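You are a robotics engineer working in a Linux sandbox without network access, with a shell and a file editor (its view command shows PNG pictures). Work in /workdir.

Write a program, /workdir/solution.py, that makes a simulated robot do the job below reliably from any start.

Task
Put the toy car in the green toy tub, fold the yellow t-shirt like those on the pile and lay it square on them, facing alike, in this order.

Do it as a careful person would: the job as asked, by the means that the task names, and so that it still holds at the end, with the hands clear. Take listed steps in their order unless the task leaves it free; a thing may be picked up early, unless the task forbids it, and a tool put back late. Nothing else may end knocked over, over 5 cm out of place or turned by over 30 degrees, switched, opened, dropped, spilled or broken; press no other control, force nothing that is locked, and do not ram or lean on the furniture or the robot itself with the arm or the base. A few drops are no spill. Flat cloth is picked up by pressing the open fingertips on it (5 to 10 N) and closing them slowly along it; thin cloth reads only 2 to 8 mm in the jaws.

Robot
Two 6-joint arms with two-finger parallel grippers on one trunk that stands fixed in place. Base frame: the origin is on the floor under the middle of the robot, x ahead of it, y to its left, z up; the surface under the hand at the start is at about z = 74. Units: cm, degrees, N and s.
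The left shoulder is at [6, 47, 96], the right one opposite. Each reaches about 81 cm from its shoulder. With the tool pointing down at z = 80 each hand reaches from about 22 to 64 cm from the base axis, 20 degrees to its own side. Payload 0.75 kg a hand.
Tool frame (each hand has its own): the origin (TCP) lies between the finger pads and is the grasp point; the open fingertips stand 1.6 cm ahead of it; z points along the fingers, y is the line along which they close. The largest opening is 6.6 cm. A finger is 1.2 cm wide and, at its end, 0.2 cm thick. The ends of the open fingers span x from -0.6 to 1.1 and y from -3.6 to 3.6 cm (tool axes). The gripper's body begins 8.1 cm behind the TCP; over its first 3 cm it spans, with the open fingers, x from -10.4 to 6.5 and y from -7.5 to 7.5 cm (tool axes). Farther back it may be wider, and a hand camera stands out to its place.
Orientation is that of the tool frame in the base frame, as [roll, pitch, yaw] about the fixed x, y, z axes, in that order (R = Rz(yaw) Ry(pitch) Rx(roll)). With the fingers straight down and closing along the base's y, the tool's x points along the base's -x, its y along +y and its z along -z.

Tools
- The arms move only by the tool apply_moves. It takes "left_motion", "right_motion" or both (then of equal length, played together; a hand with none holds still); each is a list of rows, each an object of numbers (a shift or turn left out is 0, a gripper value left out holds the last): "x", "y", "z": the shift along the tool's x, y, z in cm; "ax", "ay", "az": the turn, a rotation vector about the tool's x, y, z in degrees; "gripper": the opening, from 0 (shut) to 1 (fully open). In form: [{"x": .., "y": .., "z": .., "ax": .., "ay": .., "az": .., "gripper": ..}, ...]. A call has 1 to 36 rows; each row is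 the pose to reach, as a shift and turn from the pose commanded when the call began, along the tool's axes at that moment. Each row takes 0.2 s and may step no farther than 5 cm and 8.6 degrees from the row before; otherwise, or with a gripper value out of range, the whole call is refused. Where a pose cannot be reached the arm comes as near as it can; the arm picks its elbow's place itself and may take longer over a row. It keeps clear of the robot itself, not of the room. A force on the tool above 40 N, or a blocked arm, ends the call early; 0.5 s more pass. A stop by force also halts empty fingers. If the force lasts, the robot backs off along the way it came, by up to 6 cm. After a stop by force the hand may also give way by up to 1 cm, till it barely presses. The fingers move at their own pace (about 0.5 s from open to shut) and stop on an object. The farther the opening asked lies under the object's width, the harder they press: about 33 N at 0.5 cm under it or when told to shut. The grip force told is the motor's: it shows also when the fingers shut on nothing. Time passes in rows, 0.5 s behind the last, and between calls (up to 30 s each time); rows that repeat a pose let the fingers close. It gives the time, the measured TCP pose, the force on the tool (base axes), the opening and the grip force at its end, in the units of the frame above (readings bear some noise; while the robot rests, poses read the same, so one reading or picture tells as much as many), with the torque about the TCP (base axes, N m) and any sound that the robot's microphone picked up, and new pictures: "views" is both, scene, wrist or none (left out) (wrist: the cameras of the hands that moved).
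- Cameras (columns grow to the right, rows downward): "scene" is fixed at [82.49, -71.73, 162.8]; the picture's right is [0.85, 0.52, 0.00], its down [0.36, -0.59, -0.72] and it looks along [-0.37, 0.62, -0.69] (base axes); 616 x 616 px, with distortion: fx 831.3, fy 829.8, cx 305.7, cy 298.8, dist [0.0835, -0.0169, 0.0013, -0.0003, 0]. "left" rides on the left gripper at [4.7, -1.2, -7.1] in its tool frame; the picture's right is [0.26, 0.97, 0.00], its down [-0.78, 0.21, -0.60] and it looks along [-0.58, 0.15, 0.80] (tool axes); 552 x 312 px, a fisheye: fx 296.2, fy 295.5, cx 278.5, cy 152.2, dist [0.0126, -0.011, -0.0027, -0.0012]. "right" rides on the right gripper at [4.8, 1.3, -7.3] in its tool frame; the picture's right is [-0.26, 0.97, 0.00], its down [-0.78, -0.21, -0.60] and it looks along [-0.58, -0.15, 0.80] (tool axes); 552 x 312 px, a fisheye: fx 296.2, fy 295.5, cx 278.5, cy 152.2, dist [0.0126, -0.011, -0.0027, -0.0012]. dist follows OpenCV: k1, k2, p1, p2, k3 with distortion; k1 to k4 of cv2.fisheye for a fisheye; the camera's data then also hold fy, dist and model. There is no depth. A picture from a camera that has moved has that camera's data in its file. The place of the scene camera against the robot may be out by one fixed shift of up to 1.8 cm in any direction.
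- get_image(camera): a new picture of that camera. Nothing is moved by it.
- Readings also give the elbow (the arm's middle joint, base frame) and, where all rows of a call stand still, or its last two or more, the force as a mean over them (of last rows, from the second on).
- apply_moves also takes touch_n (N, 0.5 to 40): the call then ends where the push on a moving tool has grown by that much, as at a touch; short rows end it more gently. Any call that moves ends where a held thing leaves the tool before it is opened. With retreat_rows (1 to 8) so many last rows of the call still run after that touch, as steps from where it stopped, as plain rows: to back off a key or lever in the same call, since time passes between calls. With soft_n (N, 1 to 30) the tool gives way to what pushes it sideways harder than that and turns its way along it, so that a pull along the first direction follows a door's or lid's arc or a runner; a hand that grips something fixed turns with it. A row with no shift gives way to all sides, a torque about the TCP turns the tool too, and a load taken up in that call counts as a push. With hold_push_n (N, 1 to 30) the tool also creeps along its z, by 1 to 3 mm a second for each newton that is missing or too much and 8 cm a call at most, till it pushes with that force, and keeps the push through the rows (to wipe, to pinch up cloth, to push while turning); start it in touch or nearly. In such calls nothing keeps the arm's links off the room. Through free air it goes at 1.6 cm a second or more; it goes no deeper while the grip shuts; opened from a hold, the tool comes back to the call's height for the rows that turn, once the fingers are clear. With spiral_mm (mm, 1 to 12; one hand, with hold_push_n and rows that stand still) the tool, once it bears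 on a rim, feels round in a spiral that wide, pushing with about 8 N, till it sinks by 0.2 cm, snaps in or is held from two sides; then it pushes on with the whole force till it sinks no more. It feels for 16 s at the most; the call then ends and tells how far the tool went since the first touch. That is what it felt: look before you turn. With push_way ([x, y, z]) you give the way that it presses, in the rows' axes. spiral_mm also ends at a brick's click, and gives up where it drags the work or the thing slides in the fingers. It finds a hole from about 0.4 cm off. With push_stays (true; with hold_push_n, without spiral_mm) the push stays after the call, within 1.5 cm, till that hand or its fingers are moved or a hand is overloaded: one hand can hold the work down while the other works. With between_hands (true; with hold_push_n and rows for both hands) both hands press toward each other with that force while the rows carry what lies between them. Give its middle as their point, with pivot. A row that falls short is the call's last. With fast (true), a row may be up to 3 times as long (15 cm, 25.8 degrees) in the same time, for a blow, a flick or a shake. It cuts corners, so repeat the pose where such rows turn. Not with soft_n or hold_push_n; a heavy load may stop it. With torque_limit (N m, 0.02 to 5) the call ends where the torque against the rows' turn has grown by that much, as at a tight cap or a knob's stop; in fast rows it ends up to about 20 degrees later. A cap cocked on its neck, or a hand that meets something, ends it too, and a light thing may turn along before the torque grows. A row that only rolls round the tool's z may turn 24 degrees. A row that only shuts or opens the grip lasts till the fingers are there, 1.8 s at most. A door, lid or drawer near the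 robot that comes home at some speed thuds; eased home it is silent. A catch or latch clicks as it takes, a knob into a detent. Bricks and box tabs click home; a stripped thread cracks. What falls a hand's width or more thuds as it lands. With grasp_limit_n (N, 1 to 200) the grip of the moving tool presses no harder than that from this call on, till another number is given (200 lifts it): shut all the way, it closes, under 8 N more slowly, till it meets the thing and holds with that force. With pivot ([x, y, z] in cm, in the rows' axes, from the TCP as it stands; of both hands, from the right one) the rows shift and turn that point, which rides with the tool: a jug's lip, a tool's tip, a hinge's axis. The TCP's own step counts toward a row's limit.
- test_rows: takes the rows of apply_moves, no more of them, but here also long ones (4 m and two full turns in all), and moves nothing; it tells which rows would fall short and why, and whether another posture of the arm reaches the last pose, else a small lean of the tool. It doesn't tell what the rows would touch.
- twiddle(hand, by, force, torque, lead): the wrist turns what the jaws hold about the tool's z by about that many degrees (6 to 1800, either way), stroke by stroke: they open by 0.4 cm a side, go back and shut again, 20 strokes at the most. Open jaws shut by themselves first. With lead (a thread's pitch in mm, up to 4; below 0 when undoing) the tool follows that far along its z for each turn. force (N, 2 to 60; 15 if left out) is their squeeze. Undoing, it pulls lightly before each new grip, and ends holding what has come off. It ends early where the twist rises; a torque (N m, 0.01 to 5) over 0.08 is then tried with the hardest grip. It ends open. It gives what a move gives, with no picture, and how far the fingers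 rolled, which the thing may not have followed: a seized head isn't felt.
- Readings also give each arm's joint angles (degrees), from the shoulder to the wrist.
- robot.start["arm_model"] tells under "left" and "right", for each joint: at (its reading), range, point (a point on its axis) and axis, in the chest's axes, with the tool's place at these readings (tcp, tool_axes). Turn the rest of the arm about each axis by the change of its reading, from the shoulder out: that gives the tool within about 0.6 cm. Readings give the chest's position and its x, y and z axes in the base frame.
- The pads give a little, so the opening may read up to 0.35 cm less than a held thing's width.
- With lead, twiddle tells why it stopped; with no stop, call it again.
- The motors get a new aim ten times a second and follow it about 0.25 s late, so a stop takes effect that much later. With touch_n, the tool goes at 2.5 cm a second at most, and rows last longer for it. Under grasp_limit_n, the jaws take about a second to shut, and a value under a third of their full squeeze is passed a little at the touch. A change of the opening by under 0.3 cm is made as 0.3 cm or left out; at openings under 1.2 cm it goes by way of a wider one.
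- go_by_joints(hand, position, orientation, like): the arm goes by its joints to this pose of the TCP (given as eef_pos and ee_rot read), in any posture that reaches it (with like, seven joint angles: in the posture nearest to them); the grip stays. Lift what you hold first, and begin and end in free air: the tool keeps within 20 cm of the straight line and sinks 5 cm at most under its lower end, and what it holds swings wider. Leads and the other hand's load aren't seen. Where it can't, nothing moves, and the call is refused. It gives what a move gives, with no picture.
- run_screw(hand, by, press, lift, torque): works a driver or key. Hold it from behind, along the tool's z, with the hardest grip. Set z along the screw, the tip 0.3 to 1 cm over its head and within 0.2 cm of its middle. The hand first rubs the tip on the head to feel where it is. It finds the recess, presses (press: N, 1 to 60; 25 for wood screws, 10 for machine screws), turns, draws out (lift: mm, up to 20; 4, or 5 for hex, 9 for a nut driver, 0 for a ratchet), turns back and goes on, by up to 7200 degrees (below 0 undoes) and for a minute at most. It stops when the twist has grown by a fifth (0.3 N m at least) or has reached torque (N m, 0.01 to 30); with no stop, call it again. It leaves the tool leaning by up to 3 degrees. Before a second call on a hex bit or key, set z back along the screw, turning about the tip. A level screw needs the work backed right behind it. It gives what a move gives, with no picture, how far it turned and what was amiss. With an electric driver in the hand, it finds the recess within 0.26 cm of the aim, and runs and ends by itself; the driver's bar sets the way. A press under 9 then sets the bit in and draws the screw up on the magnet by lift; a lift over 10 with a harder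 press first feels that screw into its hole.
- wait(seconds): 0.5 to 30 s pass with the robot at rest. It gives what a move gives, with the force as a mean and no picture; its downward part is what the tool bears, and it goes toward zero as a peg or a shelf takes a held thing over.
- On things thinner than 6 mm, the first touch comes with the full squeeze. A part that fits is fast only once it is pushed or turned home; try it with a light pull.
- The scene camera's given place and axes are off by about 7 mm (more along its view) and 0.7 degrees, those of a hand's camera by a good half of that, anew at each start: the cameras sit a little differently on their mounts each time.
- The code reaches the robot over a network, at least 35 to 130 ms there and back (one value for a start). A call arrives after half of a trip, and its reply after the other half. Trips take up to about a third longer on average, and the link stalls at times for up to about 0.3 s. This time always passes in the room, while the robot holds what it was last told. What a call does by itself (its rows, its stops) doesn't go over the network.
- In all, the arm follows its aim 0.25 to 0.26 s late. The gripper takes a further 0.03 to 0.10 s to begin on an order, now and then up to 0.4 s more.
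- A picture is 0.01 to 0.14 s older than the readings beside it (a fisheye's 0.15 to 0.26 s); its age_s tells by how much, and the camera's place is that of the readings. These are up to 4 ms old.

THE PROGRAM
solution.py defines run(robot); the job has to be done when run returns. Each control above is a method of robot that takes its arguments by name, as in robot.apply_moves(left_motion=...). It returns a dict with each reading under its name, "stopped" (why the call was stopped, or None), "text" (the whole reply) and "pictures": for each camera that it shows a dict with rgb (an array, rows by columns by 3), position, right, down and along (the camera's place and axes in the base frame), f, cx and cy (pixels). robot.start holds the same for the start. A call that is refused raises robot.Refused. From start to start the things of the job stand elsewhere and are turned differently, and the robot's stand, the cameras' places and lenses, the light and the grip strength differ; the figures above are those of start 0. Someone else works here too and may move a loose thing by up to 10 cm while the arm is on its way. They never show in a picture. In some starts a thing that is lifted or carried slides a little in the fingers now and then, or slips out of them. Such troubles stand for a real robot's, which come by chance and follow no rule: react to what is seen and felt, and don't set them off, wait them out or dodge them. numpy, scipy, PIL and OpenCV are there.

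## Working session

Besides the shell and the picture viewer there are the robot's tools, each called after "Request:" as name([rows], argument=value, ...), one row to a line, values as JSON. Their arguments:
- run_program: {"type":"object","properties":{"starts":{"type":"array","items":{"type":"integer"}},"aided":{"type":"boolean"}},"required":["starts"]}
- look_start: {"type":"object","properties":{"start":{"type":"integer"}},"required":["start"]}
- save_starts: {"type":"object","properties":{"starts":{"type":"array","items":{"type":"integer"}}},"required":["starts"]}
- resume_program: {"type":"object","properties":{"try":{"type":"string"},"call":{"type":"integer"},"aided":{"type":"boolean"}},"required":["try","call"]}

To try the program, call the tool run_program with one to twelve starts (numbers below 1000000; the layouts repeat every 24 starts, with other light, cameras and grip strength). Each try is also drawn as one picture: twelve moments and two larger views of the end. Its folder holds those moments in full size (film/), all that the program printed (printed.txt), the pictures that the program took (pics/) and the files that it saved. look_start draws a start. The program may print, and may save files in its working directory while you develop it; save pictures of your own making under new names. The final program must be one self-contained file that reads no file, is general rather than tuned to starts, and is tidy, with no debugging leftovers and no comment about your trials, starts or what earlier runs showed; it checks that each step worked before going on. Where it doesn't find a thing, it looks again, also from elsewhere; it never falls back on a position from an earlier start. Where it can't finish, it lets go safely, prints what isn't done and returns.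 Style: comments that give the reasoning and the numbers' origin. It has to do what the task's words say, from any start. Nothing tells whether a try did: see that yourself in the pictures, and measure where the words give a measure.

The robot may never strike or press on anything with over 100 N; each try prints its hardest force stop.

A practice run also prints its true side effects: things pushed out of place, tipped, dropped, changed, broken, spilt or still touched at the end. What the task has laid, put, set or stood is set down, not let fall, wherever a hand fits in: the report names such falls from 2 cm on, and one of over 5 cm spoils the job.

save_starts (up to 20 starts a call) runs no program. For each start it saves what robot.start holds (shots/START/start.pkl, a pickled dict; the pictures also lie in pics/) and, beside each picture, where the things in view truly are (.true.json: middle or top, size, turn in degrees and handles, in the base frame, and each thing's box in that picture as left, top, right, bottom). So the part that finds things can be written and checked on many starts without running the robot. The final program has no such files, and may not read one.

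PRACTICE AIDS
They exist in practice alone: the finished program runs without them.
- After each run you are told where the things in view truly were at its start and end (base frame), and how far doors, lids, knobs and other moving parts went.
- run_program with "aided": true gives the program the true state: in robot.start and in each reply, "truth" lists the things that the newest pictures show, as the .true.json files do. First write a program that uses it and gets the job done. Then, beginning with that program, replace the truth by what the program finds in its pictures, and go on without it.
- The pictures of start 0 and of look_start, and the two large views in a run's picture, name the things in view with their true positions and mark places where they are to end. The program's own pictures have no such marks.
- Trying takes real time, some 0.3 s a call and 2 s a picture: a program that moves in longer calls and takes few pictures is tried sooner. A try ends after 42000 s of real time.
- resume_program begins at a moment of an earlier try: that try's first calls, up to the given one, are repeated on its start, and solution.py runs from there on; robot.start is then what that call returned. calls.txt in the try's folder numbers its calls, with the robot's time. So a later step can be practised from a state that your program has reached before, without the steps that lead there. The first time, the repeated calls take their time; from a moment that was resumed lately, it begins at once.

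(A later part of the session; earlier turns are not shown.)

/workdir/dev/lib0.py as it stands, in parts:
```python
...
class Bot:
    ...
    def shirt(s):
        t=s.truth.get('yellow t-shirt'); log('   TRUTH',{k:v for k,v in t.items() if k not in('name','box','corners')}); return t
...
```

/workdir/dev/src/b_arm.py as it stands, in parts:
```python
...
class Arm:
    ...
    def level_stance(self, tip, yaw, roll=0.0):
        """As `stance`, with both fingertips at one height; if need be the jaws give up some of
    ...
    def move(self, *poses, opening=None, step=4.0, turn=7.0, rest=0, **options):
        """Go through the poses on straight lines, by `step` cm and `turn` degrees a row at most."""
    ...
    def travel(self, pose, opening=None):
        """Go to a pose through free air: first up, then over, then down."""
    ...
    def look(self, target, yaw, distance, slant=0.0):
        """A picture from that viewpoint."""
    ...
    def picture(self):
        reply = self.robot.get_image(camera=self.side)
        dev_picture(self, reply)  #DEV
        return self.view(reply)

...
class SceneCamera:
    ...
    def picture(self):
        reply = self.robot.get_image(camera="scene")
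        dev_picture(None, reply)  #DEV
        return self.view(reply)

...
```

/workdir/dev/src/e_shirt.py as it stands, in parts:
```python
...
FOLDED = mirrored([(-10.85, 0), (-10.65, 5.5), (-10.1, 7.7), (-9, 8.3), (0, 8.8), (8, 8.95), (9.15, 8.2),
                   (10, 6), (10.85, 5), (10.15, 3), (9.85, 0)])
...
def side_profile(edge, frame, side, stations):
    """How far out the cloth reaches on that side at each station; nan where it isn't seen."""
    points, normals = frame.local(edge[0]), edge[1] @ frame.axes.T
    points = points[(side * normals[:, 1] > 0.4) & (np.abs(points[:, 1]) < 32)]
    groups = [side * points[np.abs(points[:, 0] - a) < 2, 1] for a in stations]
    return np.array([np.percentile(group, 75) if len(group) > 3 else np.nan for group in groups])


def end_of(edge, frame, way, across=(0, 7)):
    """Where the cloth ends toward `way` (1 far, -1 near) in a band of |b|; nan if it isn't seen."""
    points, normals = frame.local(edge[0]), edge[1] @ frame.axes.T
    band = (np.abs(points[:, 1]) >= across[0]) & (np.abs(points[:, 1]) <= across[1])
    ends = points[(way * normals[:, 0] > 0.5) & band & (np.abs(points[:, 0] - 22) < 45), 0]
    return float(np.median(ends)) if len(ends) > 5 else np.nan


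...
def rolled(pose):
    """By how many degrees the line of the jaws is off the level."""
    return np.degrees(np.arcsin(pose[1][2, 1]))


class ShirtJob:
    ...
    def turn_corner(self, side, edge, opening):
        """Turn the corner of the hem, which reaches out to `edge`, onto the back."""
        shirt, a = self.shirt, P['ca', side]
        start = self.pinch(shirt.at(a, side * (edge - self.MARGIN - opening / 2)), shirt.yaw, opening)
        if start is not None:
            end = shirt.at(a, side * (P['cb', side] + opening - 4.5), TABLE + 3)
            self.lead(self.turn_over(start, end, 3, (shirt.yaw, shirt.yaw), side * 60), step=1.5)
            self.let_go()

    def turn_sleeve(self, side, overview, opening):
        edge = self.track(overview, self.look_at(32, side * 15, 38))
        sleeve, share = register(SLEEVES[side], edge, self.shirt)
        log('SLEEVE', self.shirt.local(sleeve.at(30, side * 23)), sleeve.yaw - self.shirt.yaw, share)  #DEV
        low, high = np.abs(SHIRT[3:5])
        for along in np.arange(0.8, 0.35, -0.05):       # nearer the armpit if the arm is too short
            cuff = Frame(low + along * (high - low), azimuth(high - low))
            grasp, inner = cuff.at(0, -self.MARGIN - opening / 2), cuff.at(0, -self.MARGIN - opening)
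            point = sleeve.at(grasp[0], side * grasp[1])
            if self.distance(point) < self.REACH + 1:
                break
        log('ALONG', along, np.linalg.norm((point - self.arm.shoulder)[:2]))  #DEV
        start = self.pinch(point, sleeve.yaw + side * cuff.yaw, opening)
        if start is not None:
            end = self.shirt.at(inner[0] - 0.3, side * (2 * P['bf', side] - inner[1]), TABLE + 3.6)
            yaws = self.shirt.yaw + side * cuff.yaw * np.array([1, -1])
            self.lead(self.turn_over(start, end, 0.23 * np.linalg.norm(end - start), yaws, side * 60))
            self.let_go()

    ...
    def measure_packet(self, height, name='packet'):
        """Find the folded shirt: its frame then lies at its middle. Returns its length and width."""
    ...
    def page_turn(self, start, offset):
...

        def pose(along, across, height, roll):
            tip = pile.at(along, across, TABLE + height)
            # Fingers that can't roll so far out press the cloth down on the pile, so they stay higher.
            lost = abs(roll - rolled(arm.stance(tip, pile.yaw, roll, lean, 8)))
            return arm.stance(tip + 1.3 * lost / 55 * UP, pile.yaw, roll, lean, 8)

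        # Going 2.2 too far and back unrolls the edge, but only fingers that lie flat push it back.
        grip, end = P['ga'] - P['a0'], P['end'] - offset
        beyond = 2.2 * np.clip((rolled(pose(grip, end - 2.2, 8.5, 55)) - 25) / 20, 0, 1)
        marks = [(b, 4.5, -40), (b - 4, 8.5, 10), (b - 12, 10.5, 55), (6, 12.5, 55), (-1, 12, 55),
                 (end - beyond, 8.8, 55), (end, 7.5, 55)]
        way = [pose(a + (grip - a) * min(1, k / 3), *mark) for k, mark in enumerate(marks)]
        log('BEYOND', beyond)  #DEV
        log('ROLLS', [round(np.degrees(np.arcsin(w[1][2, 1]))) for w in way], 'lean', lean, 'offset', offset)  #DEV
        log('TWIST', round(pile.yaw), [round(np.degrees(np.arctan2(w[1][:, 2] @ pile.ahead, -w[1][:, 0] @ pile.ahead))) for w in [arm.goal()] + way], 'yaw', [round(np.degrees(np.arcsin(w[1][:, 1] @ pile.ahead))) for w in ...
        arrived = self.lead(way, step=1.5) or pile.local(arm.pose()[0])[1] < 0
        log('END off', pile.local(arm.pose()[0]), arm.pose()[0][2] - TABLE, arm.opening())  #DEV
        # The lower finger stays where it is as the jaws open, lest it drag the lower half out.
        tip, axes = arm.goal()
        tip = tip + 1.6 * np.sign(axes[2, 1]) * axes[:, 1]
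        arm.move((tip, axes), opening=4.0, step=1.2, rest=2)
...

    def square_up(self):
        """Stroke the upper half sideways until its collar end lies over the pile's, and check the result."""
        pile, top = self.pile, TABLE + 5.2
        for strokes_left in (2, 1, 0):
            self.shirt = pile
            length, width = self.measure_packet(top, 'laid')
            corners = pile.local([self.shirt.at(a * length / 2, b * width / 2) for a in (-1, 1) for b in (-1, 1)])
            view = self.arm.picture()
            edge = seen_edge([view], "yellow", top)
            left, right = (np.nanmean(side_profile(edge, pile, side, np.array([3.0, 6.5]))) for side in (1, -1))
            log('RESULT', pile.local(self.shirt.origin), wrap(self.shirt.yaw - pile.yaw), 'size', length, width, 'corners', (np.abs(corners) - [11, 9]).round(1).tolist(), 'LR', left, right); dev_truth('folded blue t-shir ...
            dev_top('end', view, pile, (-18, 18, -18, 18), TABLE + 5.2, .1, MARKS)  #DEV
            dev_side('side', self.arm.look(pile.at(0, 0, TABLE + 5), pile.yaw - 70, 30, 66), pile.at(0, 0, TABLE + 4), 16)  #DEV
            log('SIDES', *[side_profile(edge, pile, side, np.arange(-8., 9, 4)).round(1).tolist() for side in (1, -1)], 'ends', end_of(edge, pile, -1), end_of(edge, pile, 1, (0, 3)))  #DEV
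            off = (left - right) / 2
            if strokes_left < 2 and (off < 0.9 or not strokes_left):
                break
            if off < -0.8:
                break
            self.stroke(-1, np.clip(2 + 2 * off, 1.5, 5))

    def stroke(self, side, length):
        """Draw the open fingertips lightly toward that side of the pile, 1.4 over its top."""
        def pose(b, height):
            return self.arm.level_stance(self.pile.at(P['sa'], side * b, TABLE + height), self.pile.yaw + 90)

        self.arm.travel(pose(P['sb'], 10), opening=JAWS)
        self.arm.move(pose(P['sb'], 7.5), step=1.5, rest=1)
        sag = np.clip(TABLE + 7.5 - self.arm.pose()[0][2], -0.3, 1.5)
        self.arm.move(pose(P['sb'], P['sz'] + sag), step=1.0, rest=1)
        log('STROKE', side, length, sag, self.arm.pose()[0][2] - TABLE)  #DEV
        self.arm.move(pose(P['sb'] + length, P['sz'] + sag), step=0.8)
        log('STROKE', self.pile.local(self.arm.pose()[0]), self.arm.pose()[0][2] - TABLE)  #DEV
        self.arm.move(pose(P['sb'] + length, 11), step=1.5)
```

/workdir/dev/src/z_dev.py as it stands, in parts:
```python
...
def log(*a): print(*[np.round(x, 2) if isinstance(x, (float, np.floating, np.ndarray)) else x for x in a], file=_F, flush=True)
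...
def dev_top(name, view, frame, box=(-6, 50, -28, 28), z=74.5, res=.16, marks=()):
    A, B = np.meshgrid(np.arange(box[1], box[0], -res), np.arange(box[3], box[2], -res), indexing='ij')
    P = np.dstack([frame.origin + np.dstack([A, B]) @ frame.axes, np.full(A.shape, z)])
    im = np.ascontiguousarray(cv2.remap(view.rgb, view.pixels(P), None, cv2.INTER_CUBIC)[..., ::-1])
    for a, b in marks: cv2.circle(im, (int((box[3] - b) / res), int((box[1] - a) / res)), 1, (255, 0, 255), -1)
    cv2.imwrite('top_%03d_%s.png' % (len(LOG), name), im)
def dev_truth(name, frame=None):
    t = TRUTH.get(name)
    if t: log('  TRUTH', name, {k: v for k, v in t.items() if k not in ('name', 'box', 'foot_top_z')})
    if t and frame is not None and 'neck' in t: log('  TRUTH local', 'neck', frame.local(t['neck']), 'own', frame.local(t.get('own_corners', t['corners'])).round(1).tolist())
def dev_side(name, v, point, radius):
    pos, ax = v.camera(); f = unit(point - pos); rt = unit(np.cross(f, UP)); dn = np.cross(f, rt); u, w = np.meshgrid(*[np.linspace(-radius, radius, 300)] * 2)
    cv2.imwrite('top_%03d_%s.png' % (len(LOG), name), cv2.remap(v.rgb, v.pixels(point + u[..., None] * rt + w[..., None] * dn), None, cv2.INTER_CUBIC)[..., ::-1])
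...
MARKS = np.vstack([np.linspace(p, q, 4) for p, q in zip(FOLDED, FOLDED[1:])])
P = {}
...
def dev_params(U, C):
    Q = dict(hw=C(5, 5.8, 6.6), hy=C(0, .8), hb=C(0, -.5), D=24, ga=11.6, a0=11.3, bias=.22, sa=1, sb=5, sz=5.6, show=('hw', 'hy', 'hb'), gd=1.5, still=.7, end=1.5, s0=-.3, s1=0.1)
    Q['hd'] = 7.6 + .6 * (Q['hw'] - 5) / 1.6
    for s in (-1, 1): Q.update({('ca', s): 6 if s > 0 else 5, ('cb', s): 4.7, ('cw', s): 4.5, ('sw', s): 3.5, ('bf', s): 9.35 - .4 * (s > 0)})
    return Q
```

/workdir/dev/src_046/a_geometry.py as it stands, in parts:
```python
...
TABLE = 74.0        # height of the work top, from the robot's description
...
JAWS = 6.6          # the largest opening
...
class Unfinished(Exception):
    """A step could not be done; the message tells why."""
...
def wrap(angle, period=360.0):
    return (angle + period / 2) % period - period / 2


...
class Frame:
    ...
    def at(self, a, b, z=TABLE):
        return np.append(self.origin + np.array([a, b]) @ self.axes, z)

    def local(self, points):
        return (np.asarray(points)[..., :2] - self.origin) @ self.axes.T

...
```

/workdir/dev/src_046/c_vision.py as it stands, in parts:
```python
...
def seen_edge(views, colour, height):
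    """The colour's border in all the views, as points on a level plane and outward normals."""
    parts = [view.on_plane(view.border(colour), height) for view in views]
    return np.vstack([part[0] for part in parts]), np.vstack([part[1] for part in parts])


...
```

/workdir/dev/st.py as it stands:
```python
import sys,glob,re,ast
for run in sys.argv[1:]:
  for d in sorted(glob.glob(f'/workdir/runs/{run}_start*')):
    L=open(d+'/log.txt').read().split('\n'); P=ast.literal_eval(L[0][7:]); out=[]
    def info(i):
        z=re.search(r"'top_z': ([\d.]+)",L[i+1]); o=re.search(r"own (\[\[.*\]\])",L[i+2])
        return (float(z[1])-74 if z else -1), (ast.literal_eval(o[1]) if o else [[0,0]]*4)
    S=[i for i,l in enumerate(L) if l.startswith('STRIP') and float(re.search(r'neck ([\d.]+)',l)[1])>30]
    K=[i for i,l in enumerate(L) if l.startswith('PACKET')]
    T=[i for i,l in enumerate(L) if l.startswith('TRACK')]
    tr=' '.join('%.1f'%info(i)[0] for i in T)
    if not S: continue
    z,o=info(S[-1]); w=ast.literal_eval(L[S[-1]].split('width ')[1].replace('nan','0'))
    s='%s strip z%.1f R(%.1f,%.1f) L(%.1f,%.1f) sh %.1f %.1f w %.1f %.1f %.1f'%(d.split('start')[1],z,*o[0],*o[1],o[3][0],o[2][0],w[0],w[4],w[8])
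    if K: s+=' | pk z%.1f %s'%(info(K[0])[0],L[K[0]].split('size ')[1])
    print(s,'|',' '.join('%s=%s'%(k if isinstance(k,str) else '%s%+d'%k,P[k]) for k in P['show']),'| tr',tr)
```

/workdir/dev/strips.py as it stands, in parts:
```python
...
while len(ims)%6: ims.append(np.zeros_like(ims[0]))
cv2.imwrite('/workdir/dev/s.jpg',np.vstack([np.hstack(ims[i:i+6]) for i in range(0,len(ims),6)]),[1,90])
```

```bash
cd /workdir && python3 - <<'EOF'
p='dev/src/e_shirt.py'; s=open(p).read()
s=s.replace("end = shirt.at(a, side * (P['cb', side] + opening - 4.5), TABLE + 3)","end = shirt.at(a + P['cd', side], side * (P['cb', side] + opening - 4.5), TABLE + 3)")
s=s.replace("end = self.shirt.at(inner[0] - 0.3, side","end = self.shirt.at(inner[0] + P['sd', side], side")
old=s[s.index("        grip, end = P['ga']"):s.index("        way = [pose(a + (grip")]
new='''        grip = P['ga'] - P['a0']
        flat = np.clip((rolled(pose(grip, -offset - 0.7, 8.5, 55)) - 25) / 20, 0, 1)
        far = -offset - 0.2 - 0.85 * flat
        marks = [(b, 4.5, -40), (b - 4, 8.5, 10), (b - 12, 10.5, 55), (6, 12.5, 55), (-1, 12, 55),
                 (far, 8.8, 55), (far + 2.2 * flat, 7.5, 55)]
'''
s=s.replace(old,new).replace("log('BEYOND', beyond)","log('BEYOND', 2.2 * flat)")
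old=s[s.index("    def square_up(self)"):]
new='''    def square_up(self):
        """Smooth the edge by which the shirt was held, and check how it lies."""
        pile, top = self.pile, TABLE + 5.2
        for strokes in range(3):
            self.shirt = pile
            length, width = self.measure_packet(top, 'laid')
            off, turn = pile.local(self.shirt.origin)[1], wrap(self.shirt.yaw - pile.yaw)
            view = self.arm.picture(); edge = seen_edge([view], "yellow", top)  #DEV
            log('RESULT', pile.local(self.shirt.origin), turn, 'size', length, width, 'corners', [], 'LR', 0, 0); dev_truth('folded blue t-shirt')  #DEV
            dev_top('end', view, pile, (-18, 18, -18, 18), TABLE + 5.2, .1, MARKS)  #DEV
            dev_side('side', self.arm.look(pile.at(0, 0, TABLE + 5), pile.yaw - 70, 30, 66), pile.at(0, 0, TABLE + 4), 16)  #DEV
            log('SIDES', *[side_profile(edge, pile, side, np.arange(-8., 9, 4)).round(1).tolist() for side in (1, -1)], 'ends', end_of(edge, pile, -1), end_of(edge, pile, 1, (0, 3)))  #DEV
            if strokes == 2 or off < (1.0 if strokes else -0.8):
                break
            # The upper half follows a third of a stroke; one near its end turns it. Long ones wrinkle it.
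            self.stroke(1 + np.clip(0.6 * turn, -4, 5), np.clip(2.2 + 1.5 * off, 1.5, 3.5))
        corners = pile.local([self.shirt.at(a * length / 2, b * width / 2) for a in (-1, 1) for b in (-1, 1)])
        worst = np.abs(np.abs(corners) - FOLDED.max(0)).max()
        log('WORST', worst)  #DEV
        if worst > 2.5:
            raise Unfinished("an edge lies %.1f cm off the pile's" % worst)

    def stroke(self, along, length):
        """Draw the open fingertips lightly over the shirt's right edge, 1.4 over the pile's top."""
        def pose(out, height):
            return self.arm.level_stance(self.pile.at(along, -5 - out, TABLE + height), self.pile.yaw + 90)

        self.arm.travel(pose(0, 10), opening=JAWS)
        self.arm.move(pose(0, 7.5), step=1.5, rest=1)
        height = 5.6 + np.clip(TABLE + 7.5 - self.arm.pose()[0][2], -0.3, 1.5)      # allow for the sag
        self.arm.move(pose(0, height), step=1.0, rest=1)
        log('STROKE', along, length, height, self.arm.pose()[0][2] - TABLE)  #DEV
        self.arm.move(pose(length, height), step=0.8)
        self.arm.move(pose(length, 11), step=1.5)
'''
s=s.replace(old,new); open(p,'w').write(s)
p='dev/src/z_dev.py'; s=open(p).read()
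old=s[s.index("    Q = dict(hw="):]
new="""    Q = dict(hw=5.4, hd=7.6, hy=.6, hb=-.7, D=24, ga=11.6, a0=11.3, bias=.22, gd=1.5, still=.7, s0=-.3, s1=0.1)
    for s in (-1, 1): Q.update({('ca', s): 6 if s > 0 else 5, ('cb', s): 4.7, ('cw', s): 4.5, ('sw', s): 3.5, ('bf', s): 9.35 - .4 * (s > 0), ('cd', s): C(-.8, -1.6, -2.4), ('sd', s): C(.7, 1.7) if s > 0 else -.3})
    Q['show'] = (('cd', -1), ('cd', 1), ('sd', 1))
    return Q
"""
s=s.replace(old,new); open(p,'w').write(s)
EOF
cat dev/rot.py; python3 dev/build.py; dev/fk.sh 'NOT DONE|WORST|BEYOND' | cut -c1-200
```

```text
import glob,re,ast,sys,numpy as np
rows=[]
for run in sys.argv[1:]:
  for d in glob.glob(f'/workdir/runs/{run}_start*'):
    L=open(d+'/log.txt').read().split('\n'); g=lambda k:[l[len(k):].strip() for l in L if l.startswith(k)]
    n=lambda s:[float(x) for x in re.findall(r'-?\d+\.?\d*',s)]
    if not g('RESULT'): continue
    P=ast.literal_eval(g('PARAMS')[0]); pile=n(g('PILE')[-1]); r=n(g('RESULT')[0]); e=n(g('END off')[-1]); ln=n(g('LINE')[-1]); ro=n(g('ROLLS')[-1]) if g('ROLLS') else []
    pk=[n(x) for x in g('PACKET')]; k=len(g('RESULT')); last=pk[-k-1]
    B=[ast.literal_eval(x) for x in g('  TRUTH folded blue t-shirt')]; b0,b1=B[0],B[-k]; c,s=np.cos(np.radians(pile[2])),np.sin(np.radians(pile[2])); dv=np.array([[c,s],[-s,c]])@(np.array(b1['centre'])-b0['centre'])[:2]
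    tz=[re.search(r"'top_z': ([\d.]+)",x)[1] for x in g('  TRUTH yellow t-shirt')][-k]
    rows.append((pile[2],'%s_%-3s L%-2d yaw %3.0f(%+.0f) D%d ln %4.1f pk %.1f %.1f|res %4.1f %4.1f rot %4.1f %.1f %.1f z%s|blue %4.1f %4.1f %3.0f|n%d %s'%(run,d.split('start')[-1],int(d.split('start')[-1])%24,pile[2],pile[2]-b0['yaw']-90,P['D'],ln[2],*last[3:5],*r[:5],tz,*dv,b1['yaw']-b0['yaw'],len(g('LINE')),' '.join('%s=%g'%(k,P[k]) for k in P.get('show',())))))
for r in sorted(rows): print(r[1])
  !! reach right 205 [0] [ 59. -38.  77.] [ 57. -56.  88.  52.]   !! reach right 206 [0, 1, 2] [ 59. -38.  77.] [ 57. -56.  88.  52.] 0 t 251 stage 6  BEYOND 2.2 WORST 0.24 
1 t 267 stage 6  BEYOND 1.1 WORST 0.09 
2 t 266 stage 6  BEYOND 2.2 WORST 0.33 
3 t 275 stage 6  BEYOND 0.52 WORST 0.11 
4 t 273 stage 6  BEYOND 2.2 WORST 0.08 
5 t 269 stage 6  BEYOND 0.0 WORST 0.1 
6 t 268 stage 6  BEYOND 0.0 WORST 0.09 
7 t 262 stage 6  BEYOND 2.2 WORST 0.09 
8 t 266 stage 6  BEYOND 2.2 WORST 0.08 
9 t 251 stage 6  BEYOND 2.2 WORST 0.17 
10 t 269 stage 6  BEYOND 2.2 WORST 0.25 
11 t 270 stage 6  BEYOND 0.0 WORST 0.11 
  !! reach right 239 [14] [ 50. -30.  84.] [35. 32. 11. 19.] 12 t 283 stage 6  BEYOND 2.2 WORST 0.22 
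13 t 267 stage 6  BEYOND 2.2 WORST 0.18 
14 t 274 stage 6  BEYOND 0.43 WORST 0.09 
15 t 264 stage 6  BEYOND 2.2 WORST 0.07 
16 t 263 stage 6  BEYOND 2.2 WORST 0.24 
17 t 265 stage 6  BEYOND 0.0 WORST 0.24 
18 t 269 stage 6  BEYOND 2.2 WORST 0.16 
19 t 278 stage 6  BEYOND 2.2 WORST 0.06 
20 t 264 stage 6  BEYOND 2.2 WORST 0.09 
21 t 282 stage 6  BEYOND 2.2 WORST 0.11 
22 t 260 stage 6  BEYOND 0.0 WORST 0.13 
23 t 266 stage 6  BEYOND 2.2 WORST 0.24 
```

```bash
cd /workdir && sed -i "s/' '.join('%s=%g'%(k,P\[k\]) for k in P.get('show',()))/' '.join('%s=%g'%(k if isinstance(k,str) else '%s%+d'%k,P[k]) for k in P.get('show',()))/" dev/rot.py && python3 dev/rot.py 056 | head -2
```

```text
056_108 L12 yaw -20(+0) D24 ln  1.5 pk 24.6 17.9|res -0.6  1.1 rot  9.5 23.3 18.7 z81.9|blue  0.1 -0.7   5|n2 hw=6.6 hy=0.8 hb=-0.5
056_96  L0  yaw -18(+1) D24 ln  2.0 pk 24.1 17.4|res -0.0  1.1 rot -4.0 22.1 19.1 z84.1|blue  0.0  0.0   0|n2 hw=5.8 hy=0 hb=0
```

Request:
run_program(starts=[120,121,122,125,126,129,132,133,137,138,139,143], aided=true)

```text
start 120: the program ran to its end; ended at 286 s after 157 calls; force stops 0; side effects: none; picture: runs/057_start120/film.png
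truly, at the start (base frame, cm): toy car middle [36.4, 4.7, 76.2], turned 9.0 degrees; toy tub top [56.8, 14.3, 74.4], turned -116.0 degrees; yellow t-shirt middle [53.1, -23.9, 74.2], its own corners (two of the hem, then the upper outer ends) [[32.2, -43.3, 74.2], [28.1, -10.2, 74.2], [61.4, 2.6, 74.3], [67.6, -47.5, 74.3]], the middle of its top edge [73.2, -21.4, 74.2], 100% lying open; green toy tub middle [56.8, 14.3, 76.2], turned -116.0 degrees
truly, at the end (base frame, cm): toy car middle [56.3, 15.0, 76.6], turned 62.0 degrees; toy tub top [56.8, 14.3, 74.4], turned -116.0 degrees; yellow t-shirt middle [46.4, -65.4, 79.8], its own corners (two of the hem, then the upper outer ends) [[46.4, -64.2, 78.9], [53.7, -69.0, 79.5], [53.9, -62.4, 79.4], [51.5, -70.8, 80.9]], the middle of its top edge [57.4, -70.1, 79.1], 24% lying open; folded blue t-shirt middle [47.8, -67.0, 77.1], turned -107.0 degrees; folded red t-shirt middle [48.8, -66.5, 75.0], turned -111.0 degrees; green toy tub middle [56.8, 14.3, 76.2], turned -116.0 degrees

start 121: the program ran to its end; ended at 287 s after 155 calls; force stops 0; side effects: none; picture: runs/057_start121/film.png
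truly, at the start (base frame, cm): toy car middle [44.7, 14.8, 76.2], turned -85.0 degrees; toy tub top [65.0, 18.6, 74.4], turned -72.0 degrees; yellow t-shirt middle [57.1, -18.2, 74.2], its own corners (two of the hem, then the upper outer ends) [[36.2, -37.6, 74.2], [32.1, -4.5, 74.2], [65.4, 8.2, 74.3], [71.6, -41.9, 74.3]], the middle of its top edge [77.2, -15.8, 74.2], 100% lying open; green toy tub middle [65.0, 18.6, 76.2], turned -72.0 degrees
truly, at the end (base frame, cm): toy car middle [64.6, 18.2, 76.6], turned -69.0 degrees; toy tub top [65.0, 18.6, 74.4], turned -72.0 degrees; yellow t-shirt middle [50.5, -59.7, 79.7], its own corners (two of the hem, then the upper outer ends) [[59.1, -58.7, 79.1], [59.1, -61.3, 78.6], [54.8, -53.5, 79.2], [56.6, -60.8, 81.0]], the middle of its top edge [61.0, -56.1, 78.3], 26% lying open; folded blue t-shirt middle [52.0, -59.9, 77.1], turned -82.0 degrees; folded red t-shirt middle [53.2, -58.8, 75.0], turned -84.0 degrees; green toy tub middle [65.0, 18.6, 76.2], turned -72.0 degrees

start 122: the program ran to its end; ended at 308 s after 155 calls; force stops 0; side effects: none; picture: runs/057_start122/film.png
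truly, at the start (base frame, cm): toy car middle [34.1, 5.4, 76.2], turned 75.0 degrees; toy tub top [47.3, 14.6, 74.4], turned -100.0 degrees; yellow t-shirt middle [49.2, -24.7, 74.2], its own corners (two of the hem, then the upper outer ends) [[28.9, -44.7, 74.2], [23.8, -11.8, 74.2], [56.7, 2.0, 74.3], [64.5, -47.8, 74.3]], the middle of its top edge [69.2, -21.5, 74.2], 100% lying open; green toy tub middle [47.3, 14.6, 76.2], turned -100.0 degrees
truly, at the end (base frame, cm): toy car middle [47.4, 14.6, 76.6], turned 81.0 degrees; toy tub top [47.3, 14.6, 74.4], turned -100.0 degrees; yellow t-shirt middle [36.4, -68.1, 79.5], its own corners (two of the hem, then the upper outer ends) [[45.7, -67.2, 79.0], [44.2, -71.9, 79.2], [42.4, -63.4, 79.4], [41.6, -72.0, 80.0]], the middle of its top edge [47.5, -68.7, 78.4], 27% lying open; green toy tub middle [47.3, 14.6, 76.2], turned -100.0 degrees; folded blue t-shirt middle [37.1, -67.7, 77.1], turned -96.0 degrees; folded red t-shirt middle [38.1, -68.0, 75.0], turned -99.0 degrees

start 125: the program ran to its end; ended at 306 s after 158 calls; force stops 0; side effects: none; picture: runs/057_start125/film.png
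truly, at the start (base frame, cm): toy car middle [46.3, 12.7, 76.2], turned -65.0 degrees; toy tub top [64.2, 23.7, 74.4], turned -94.0 degrees; yellow t-shirt middle [58.1, -18.9, 74.2], its own corners (two of the hem, then the upper outer ends) [[37.2, -38.3, 74.2], [33.1, -5.2, 74.2], [66.4, 7.5, 74.3], [72.6, -42.6, 74.3]], the middle of its top edge [78.2, -16.5, 74.2], 100% lying open; green toy tub middle [64.2, 23.7, 76.2], turned -94.0 degrees
truly, at the end (base frame, cm): toy car middle [63.7, 24.1, 76.6], turned -81.0 degrees; toy tub top [64.0, 23.8, 74.4], turned -93.0 degrees; yellow t-shirt middle [50.7, -63.9, 79.5], its own corners (two of the hem, then the upper outer ends) [[58.4, -58.8, 78.3], [57.3, -64.2, 78.3], [53.3, -56.7, 79.6], [56.9, -65.7, 80.5]], the middle of its top edge [60.8, -59.9, 78.4], 26% lying open; folded blue t-shirt middle [50.6, -63.3, 77.1], turned -72.0 degrees; folded red t-shirt middle [51.5, -62.2, 75.0], turned -75.0 degrees; green toy tub middle [64.0, 23.8, 76.2], turned -93.0 degrees

start 126: the program ran to its end; ended at 337 s after 186 calls; force stops 0; side effects: none; picture: runs/057_start126/film.png
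truly, at the start (base frame, cm): toy car middle [37.2, 13.2, 76.2], turned 60.0 degrees; toy tub top [49.0, -1.8, 74.4], turned -93.0 degrees; yellow t-shirt middle [58.8, -28.1, 74.2], its own corners (two of the hem, then the upper outer ends) [[37.8, -47.4, 74.2], [33.8, -14.4, 74.2], [67.2, -1.7, 74.3], [73.2, -51.8, 74.3]], the middle of its top edge [78.9, -25.7, 74.2], 100% lying open; green toy tub middle [49.0, -1.8, 76.2], turned -93.0 degrees
truly, at the end (base frame, cm): toy car middle [48.9, -1.6, 76.6], turned 88.0 degrees; toy tub top [48.9, -1.8, 74.4], turned -92.0 degrees; yellow t-shirt middle [51.3, -70.8, 79.8], its own corners (two of the hem, then the upper outer ends) [[56.6, -69.2, 79.5], [59.8, -72.5, 78.3], [56.7, -66.6, 79.7], [57.3, -72.3, 79.9]], the middle of its top edge [62.6, -69.2, 78.3], 26% lying open

start 129: the program ran to its end; ended at 353 s after 189 calls; force stops 0; side effects: none; picture: runs/057_start129/film.png
truly, at the start (base frame, cm): toy car middle [38.5, 17.3, 76.2], turned -74.0 degrees; toy tub top [56.8, 15.8, 74.4], turned -86.0 degrees; yellow t-shirt middle [50.2, -24.7, 74.2], its own corners (two of the hem, then the upper outer ends) [[29.1, -43.9, 74.2], [25.3, -10.8, 74.2], [58.8, 1.6, 74.3], [64.4, -48.5, 74.3]], the middle of its top edge [70.4, -22.5, 74.2], 100% lying open; green toy tub middle [56.8, 15.8, 76.2], turned -86.0 degrees
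truly, at the end (base frame, cm): toy car middle [56.3, 15.7, 76.6], turned -85.0 degrees; toy tub top [56.8, 15.8, 74.4], turned -86.0 degrees; yellow t-shirt middle [41.3, -60.0, 79.7], its own corners (two of the hem, then the upper outer ends) [[51.6, -58.6, 78.8], [41.8, -58.0, 80.3], [47.1, -56.4, 79.5], [47.0, -64.9, 80.2]], the middle of its top edge [52.7, -62.4, 78.6], 25% lying open; folded blue t-shirt middle [43.1, -59.9, 77.1], turned -103.0 degrees; folded red t-shirt middle [44.0, -60.0, 75.0], turned -105.0 degrees; green toy tub middle [56.8, 15.8, 76.2], turned -86.0 degrees

start 132: the program ran to its end; ended at 287 s after 158 calls; force stops 0; side effects: none; picture: runs/057_start132/film.png
truly, at the start (base frame, cm): toy car middle [36.8, 17.9, 76.2], turned -102.0 degrees; toy tub top [49.9, 28.8, 74.4], turned -71.0 degrees; yellow t-shirt middle [48.1, -13.9, 74.2], its own corners (two of the hem, then the upper outer ends) [[27.2, -33.3, 74.2], [23.1, -0.2, 74.2], [56.4, 12.5, 74.3], [62.6, -37.6, 74.3]], the middle of its top edge [68.2, -11.5, 74.2], 100% lying open; green toy tub middle [49.9, 28.8, 76.2], turned -71.0 degrees
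truly, at the end (base frame, cm): toy car middle [50.2, 28.5, 76.6], turned -71.0 degrees; toy tub top [49.9, 28.8, 74.4], turned -71.0 degrees; yellow t-shirt middle [37.6, -50.9, 79.6], its own corners (two of the hem, then the upper outer ends) [[46.4, -52.2, 78.9], [45.2, -54.1, 78.9], [43.1, -45.7, 78.8], [42.0, -56.3, 80.1]], the middle of its top edge [48.9, -53.3, 78.3], 26% lying open; folded blue t-shirt middle [39.9, -51.7, 77.1], turned -110.0 degrees; folded red t-shirt middle [40.9, -51.2, 75.0], turned -114.0 degrees; green toy tub middle [49.9, 28.8, 76.2], turned -71.0 degrees

start 133: the program ran to its end; ended at 311 s after 159 calls; force stops 0; side effects: none; picture: runs/057_start133/film.png
truly, at the start (base frame, cm): toy car middle [36.4, 13.4, 76.2], turned 7.0 degrees; toy tub top [49.7, 11.8, 74.4], turned -99.0 degrees; yellow t-shirt middle [48.1, -23.9, 74.2], its own corners (two of the hem, then the upper outer ends) [[27.2, -43.3, 74.2], [23.1, -10.2, 74.2], [56.4, 2.5, 74.3], [62.6, -47.5, 74.3]], the middle of its top edge [68.2, -21.4, 74.2], 100% lying open; green toy tub middle [49.7, 11.8, 76.2], turned -99.0 degrees
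truly, at the end (base frame, cm): toy car middle [49.8, 11.6, 76.6], turned 82.0 degrees; toy tub top [49.7, 11.8, 74.4], turned -99.0 degrees; yellow t-shirt middle [41.5, -64.8, 79.5], its own corners (two of the hem, then the upper outer ends) [[49.2, -61.3, 79.5], [49.2, -63.2, 79.3], [45.8, -58.9, 79.0], [47.7, -67.5, 80.2]], the middle of its top edge [52.5, -61.8, 78.3], 26% lying open; folded blue t-shirt middle [41.8, -63.9, 77.1], turned -75.0 degrees; folded red t-shirt middle [42.8, -62.7, 75.0], turned -78.0 degrees; green toy tub middle [49.7, 11.8, 76.2], turned -99.0 degrees

start 137: the program ran to its end; ended at 320 s after 180 calls; force stops 0; side effects: none; picture: runs/057_start137/film.png
truly, at the start (base frame, cm): toy car middle [36.5, 15.7, 76.2], turned 119.0 degrees; toy tub top [49.0, 10.8, 74.4], turned -87.0 degrees; yellow t-shirt middle [55.7, -24.0, 74.2], its own corners (two of the hem, then the upper outer ends) [[36.0, -44.6, 74.2], [29.9, -11.9, 74.2], [62.3, 2.9, 74.3], [71.7, -46.7, 74.3]], the middle of its top edge [75.6, -20.2, 74.2], 100% lying open; green toy tub middle [49.0, 10.8, 76.2], turned -87.0 degrees; folded blue t-shirt middle [52.7, -63.4, 77.1], turned -83.0 degrees; folded red t-shirt middle [53.9, -62.5, 75.0], turned -86.0 degrees
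truly, at the end (base frame, cm): toy car middle [48.9, 10.5, 76.6], turned 92.0 degrees; toy tub top [49.0, 10.8, 74.4], turned -87.0 degrees; yellow t-shirt middle [52.3, -63.6, 79.7], its own corners (two of the hem, then the upper outer ends) [[60.8, -60.5, 78.8], [58.0, -68.6, 78.3], [56.0, -57.3, 80.0], [58.5, -66.0, 80.4]], the middle of its top edge [63.4, -63.5, 78.7], 26% lying open; green toy tub middle [49.0, 10.8, 76.2], turned -87.0 degrees; folded blue t-shirt middle [52.7, -63.4, 77.1], turned -83.0 degrees; folded red t-shirt middle [53.9, -62.5, 75.0], turned -86.0 degrees

start 138: the program ran to its end; ended at 345 s after 182 calls; force stops 0; side effects: none; picture: runs/057_start138/film.png
truly, at the start (base frame, cm): toy car middle [37.7, 12.3, 76.2], turned -46.0 degrees; toy tub top [61.2, 23.3, 74.4], turned -62.0 degrees; yellow t-shirt middle [53.1, -18.9, 74.2], its own corners (two of the hem, then the upper outer ends) [[32.2, -38.3, 74.2], [28.1, -5.2, 74.2], [61.4, 7.5, 74.3], [67.6, -42.6, 74.3]], the middle of its top edge [73.2, -16.5, 74.2], 100% lying open; green toy tub middle [61.2, 23.3, 76.2], turned -62.0 degrees
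truly, at the end (base frame, cm): toy car middle [61.0, 23.1, 76.6], turned 121.0 degrees; toy tub top [61.2, 23.3, 74.4], turned -62.0 degrees; yellow t-shirt middle [40.7, -60.7, 79.6], its own corners (two of the hem, then the upper outer ends) [[50.3, -56.2, 78.3], [48.8, -61.1, 78.3], [42.9, -53.4, 79.7], [46.5, -61.0, 80.3]], the middle of its top edge [50.6, -56.3, 78.5], 25% lying open; folded blue t-shirt middle [42.4, -60.2, 77.1], turned -77.0 degrees; folded red t-shirt middle [43.4, -58.9, 75.0], turned -79.0 degrees; green toy tub middle [61.2, 23.3, 76.2], turned -62.0 degrees

start 139: the program ran to its end; ended at 397 s after 210 calls; force stops 0; side effects: none; picture: runs/057_start139/film.png
truly, at the start (base frame, cm): toy car middle [33.2, 13.9, 76.2], turned 155.0 degrees; toy tub top [56.4, 13.9, 74.4], turned -86.0 degrees; yellow t-shirt middle [54.5, -22.8, 74.2], its own corners (two of the hem, then the upper outer ends) [[33.4, -41.9, 74.2], [29.6, -8.9, 74.2], [63.1, 3.6, 74.3], [68.8, -46.6, 74.3]], the middle of its top edge [74.7, -20.5, 74.2], 100% lying open; green toy tub middle [56.4, 13.9, 76.2], turned -86.0 degrees
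truly, at the end (base frame, cm): toy car middle [56.0, 13.1, 76.6], turned 94.0 degrees; toy tub top [56.4, 13.9, 74.4], turned -86.0 degrees; yellow t-shirt middle [43.9, -66.1, 79.8], its own corners (two of the hem, then the upper outer ends) [[51.2, -71.6, 78.6], [52.4, -69.9, 79.2], [50.1, -65.8, 79.5], [46.8, -71.5, 80.4]], the middle of its top edge [54.3, -69.0, 78.4], 25% lying open; folded blue t-shirt middle [45.2, -66.8, 77.1], turned -104.0 degrees; folded red t-shirt middle [46.2, -66.8, 75.0], turned -106.0 degrees; green toy tub middle [56.4, 13.9, 76.2], turned -86.0 degrees
Not done: laying the folded shirt square on the pile (an edge lies 3.5 cm off the pile's)

start 143: the program ran to its end; ended at 366 s after 197 calls; force stops 0; side effects: none; picture: runs/057_start143/film.png
truly, at the start (base frame, cm): toy car middle [34.0, 2.9, 76.2], turned 119.0 degrees; toy tub top [49.0, 14.5, 74.4], turned -65.0 degrees; yellow t-shirt middle [47.6, -24.0, 74.2], its own corners (two of the hem, then the upper outer ends) [[27.6, -44.3, 74.2], [22.0, -11.5, 74.2], [54.6, 2.8, 74.3], [63.2, -46.9, 74.3]], the middle of its top edge [67.6, -20.5, 74.2], 100% lying open; green toy tub middle [49.0, 14.5, 76.2], turned -65.0 degrees
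truly, at the end (base frame, cm): toy car middle [49.4, 14.7, 76.6], turned -65.0 degrees; toy tub top [49.0, 14.5, 74.4], turned -65.0 degrees; yellow t-shirt middle [41.1, -67.9, 79.6], its own corners (two of the hem, then the upper outer ends) [[47.8, -73.2, 78.7], [44.7, -68.7, 80.0], [48.3, -63.5, 78.7], [44.1, -73.9, 80.0]], the middle of its top edge [51.9, -72.0, 78.3], 26% lying open; green toy tub middle [49.0, 14.5, 76.2], turned -65.0 degrees; folded blue t-shirt middle [42.2, -67.8, 77.1], turned -111.0 degrees; folded red t-shirt middle [43.1, -67.5, 75.0], turned -113.0 degrees
```

```bash
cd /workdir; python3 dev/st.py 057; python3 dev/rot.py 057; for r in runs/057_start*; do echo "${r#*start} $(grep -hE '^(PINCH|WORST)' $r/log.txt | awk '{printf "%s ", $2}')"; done
cat > dev/sv.py <<'EOF'
import cv2,glob,numpy as np,sys
run=sys.argv[1]; ss=sys.argv[2:] or sorted(int(d.split('start')[1]) for d in glob.glob(f'/workdir/runs/{run}_start*'))
cols=[]
for s in ss:
    d=f'/workdir/runs/{run}_start{s}/'; g=lambda n:sorted(glob.glob(d+f'top_*_{n}.png'))
    if not g('packet'): continue
    k=g('packet')[0]; st=[f for f in g('strip') if f<k]
    L=[l for l in open(d+'log.txt') if l.startswith('STRIP')]; i=max(j for j,l in enumerate(L) if float(l.split('neck ')[1].split()[0])>30)
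    ims=[cv2.imread(st[i])[25:335,105:245]]+[cv2.imread(f)[35:325,50:310] for f in [k]+g('end')[:1]+g('end')[-1:]]
    ims=[cv2.resize(x,(165,int(165*x.shape[0]/x.shape[1])),interpolation=cv2.INTER_AREA if x.shape[1]>165 else cv2.INTER_CUBIC) for x in ims]
    while len(ims)<4: ims.append(ims[-1]*0)
    c=np.vstack(ims).astype(float); c=np.clip((c/np.percentile(c[...,2],95))**1.3*225,0,255).astype(np.uint8)
    cv2.putText(c,str(s),(3,16),0,.6,(255,255,255),2); cols.append(c)
cv2.imwrite('/workdir/dev/s.jpg',np.hstack(cols),[1,92])
EOF
python3 dev/sv.py 057
```

```text
120 strip z3.4 R(0.5,-0.9) L(0.8,-0.1) sh 36.0 35.4 w 15.3 16.2 17.4 | pk z6.6 23.37 18.44 | cd-1=-2.4 cd+1=-1.6 sd+1=1.7 | tr 0.8 4.1 4.1 3.2 3.2 2.8 2.8 3.4
121 strip z4.2 R(0.8,1.0) L(1.4,3.9) sh 36.3 36.2 w 14.4 16.2 16.2 | pk z5.0 22.94 17.33 | cd-1=-0.8 cd+1=-2.4 sd+1=1.7 | tr 0.8 2.7 2.7 3.4 3.3 3.3 3.8 3.8 4.2
122 strip z3.2 R(0.0,0.9) L(1.3,1.2) sh 36.0 35.0 w 15.2 16.1 17.1 | pk z4.0 22.96 18.14 | cd-1=-2.4 cd+1=-0.8 sd+1=1.7 | tr 0.8 2.7 2.7 3.2 3.2 3.3 3.3 3.1
125 strip z2.6 R(-0.2,0.1) L(-0.3,0.7) sh 35.6 34.7 w 15.7 15.9 16.5 | pk z3.8 22.45 17.65 | cd-1=-1.6 cd+1=-2.4 sd+1=1.7 | tr 0.8 3.3 3.3 3.2 2.7 2.7 2.8 2.8 2.6
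126 strip z3.0 R(0.7,-3.3) L(-0.4,-0.4) sh 35.8 34.8 w 14.8 16.3 17.1 | pk z4.6 22.63 18.06 | cd-1=-0.8 cd+1=-1.6 sd+1=1.7 | tr 0.8 2.7 2.7 2.9 2.9 2.8 2.8 3.0
129 strip z3.6 R(-0.0,0.1) L(3.2,8.0) sh 35.7 35.0 w 15.1 15.7 17.1 | pk z5.6 23.78 17.7 | cd-1=-2.4 cd+1=-0.8 sd+1=0.7 | tr 0.8 4.0 4.0 3.1 3.1 3.3 3.3 3.9
132 strip z3.1 R(0.4,-1.6) L(1.3,-0.0) sh 35.5 34.3 w 14.7 16.1 16.8 | pk z4.5 23.1 17.66 | cd-1=-1.6 cd+1=-0.8 sd+1=0.7 | tr 0.8 2.8 2.8 3.2 3.2 3.2 3.2 3.1
133 strip z3.5 R(0.3,-1.8) L(2.2,-1.3) sh 35.3 36.1 w 15.4 16.7 17.7 | pk z3.7 23.58 18.18 | cd-1=-2.4 cd+1=-0.8 sd+1=0.7 | tr 0.8 3.9 3.9 3.0 3.0 2.8 2.8 3.7
137 strip z3.8 R(0.8,0.0) L(1.2,2.6) sh 35.2 34.7 w 15.0 17.1 17.2 | pk z6.4 23.81 17.33 | cd-1=-2.4 cd+1=-0.8 sd+1=0.7 | tr 0.8 2.9 2.9 3.3 3.3 3.3 3.3 3.8
138 strip z2.8 R(-0.1,0.1) L(0.2,0.7) sh 35.7 34.9 w 15.9 16.1 16.5 | pk z6.2 22.16 17.59 | cd-1=-1.6 cd+1=-1.6 sd+1=1.7 | tr 0.8 2.7 2.7 2.7 2.6 2.6 2.6 2.6 2.8
139 strip z4.0 R(0.0,1.0) L(0.5,-1.9) sh 35.6 35.8 w 13.8 13.6 17.1 | pk z4.7 22.17 18.56 | cd-1=-2.4 cd+1=-2.4 sd+1=1.7 | tr 0.8 2.9 2.9 3.0 3.0 3.3 3.3 3.3 3.3 3.3 4.0
143 strip z3.5 R(1.2,1.8) L(0.9,4.8) sh 34.7 36.5 w 13.6 15.7 16.9 | pk z4.0 22.36 17.45 | cd-1=-0.8 cd+1=-2.4 sd+1=1.7 | tr 0.8 3.4 3.4 2.9 2.9 2.9 2.9 3.5
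057_132 L12 yaw -20(+1) D24 ln  2.5 pk 23.3 17.8|res -0.8  0.3 rot  8.5 22.7 18.0 z82.5|blue -0.1 -0.1   1|n2 cd-1=-1.6 cd+1=-0.8 sd+1=0.7
057_143 L23 yaw -20(+1) D24 ln  1.0 pk 23.5 17.6|res  0.3  0.7 rot -2.5 21.9 18.9 z83.6|blue  0.0  0.0   0|n4 cd-1=-0.8 cd+1=-2.4 sd+1=1.7
057_120 L0  yaw -18(+1) D24 ln  2.5 pk 23.9 18.2|res  0.1  1.1 rot  1.5 22.7 17.7 z83.3|blue -0.0 -0.2   2|n2 cd-1=-2.4 cd+1=-1.6 sd+1=1.7
057_139 L19 yaw -13(+1) D24 ln  2.0 pk 22.5 18.7|res -0.0  1.4 rot -7.0 21.3 19.7 z83.7|blue  0.0  0.0   0|n3 cd-1=-2.4 cd+1=-2.4 sd+1=1.7
057_129 L9  yaw -12(+1) D24 ln  0.5 pk 24.2 17.9|res -0.2  0.6 rot -1.5 22.2 19.0 z83.3|blue  0.0  0.0   0|n4 cd-1=-2.4 cd+1=-0.8 sd+1=0.7
057_122 L2  yaw  -6(+0) D24 ln -0.0 pk 23.5 18.1|res  0.0  0.9 rot -1.5 21.5 19.2 z82.2|blue  0.0  0.0   0|n2 cd-1=-2.4 cd+1=-0.8 sd+1=1.7
057_137 L17 yaw   7(+0) D24 ln -0.0 pk 24.3 17.1|res  0.5  1.0 rot -1.0 21.7 18.4 z83.6|blue  0.0  0.0   0|n4 cd-1=-2.4 cd+1=-0.8 sd+1=0.7
057_126 L6  yaw   8(+1) D24 ln -0.0 pk 23.4 18.1|res  1.0  1.6 rot  4.0 20.5 19.6 z85.2|blue  0.0  0.0   0|n4 cd-1=-0.8 cd+1=-1.6 sd+1=1.7
057_121 L1  yaw   9(+1) D24 ln -1.5 pk 23.1 17.3|res -0.4  0.4 rot  5.0 21.6 18.8 z82.5|blue  0.0  0.0   0|n2 cd-1=-0.8 cd+1=-2.4 sd+1=1.7
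057_138 L18 yaw  14(+1) D24 ln -2.5 pk 22.3 17.8|res -0.6 -0.1 rot  4.0 21.3 19.1 z82.5|blue  0.0  0.0   0|n3 cd-1=-1.6 cd+1=-1.6 sd+1=1.7
057_133 L13 yaw  15(+0) D24 ln -1.0 pk 24.0 18.2|res  0.4  0.3 rot  0.5 22.3 18.3 z82.8|blue  0.0  0.0   0|n2 cd-1=-2.4 cd+1=-0.8 sd+1=0.7
057_125 L5  yaw  19(+1) D24 ln -0.5 pk 22.7 17.7|res  0.7  0.3 rot -0.5 21.1 17.9 z82.4|blue  0.0  0.0   0|n2 cd-1=-1.6 cd+1=-2.4 sd+1=1.7
120 0.31 0.31 0.31 0.31 0.47 0.51 0.66 
121 0.33 0.32 0.33 0.34 0.4 0.81 1.27 
122 0.31 0.34 0.31 0.31 0.48 0.65 1.51 
125 0.33 0.36 0.33 0.54 0.6 0.57 1.28 
126 0.35 0.32 0.35 0.32 0.54 0.22 0.62 1.89 
129 0.32 0.32 0.38 0.51 0.35 0.48 0.67 0.98 
132 0.34 0.38 0.38 0.35 0.56 0.66 2.32 
133 0.3 0.32 0.32 0.35 0.54 0.54 1.3 
137 0.32 0.32 0.32 0.32 0.36 0.4 0.83 1.34 
138 0.31 0.36 0.32 0.34 0.58 0.5 0.71 1.35 
139 0.33 0.33 0.3 0.22 0.33 0.67 0.0 0.7 3.48 
143 0.36 0.38 0.32 0.59 0.63 0.46 0.67 1.24 
```

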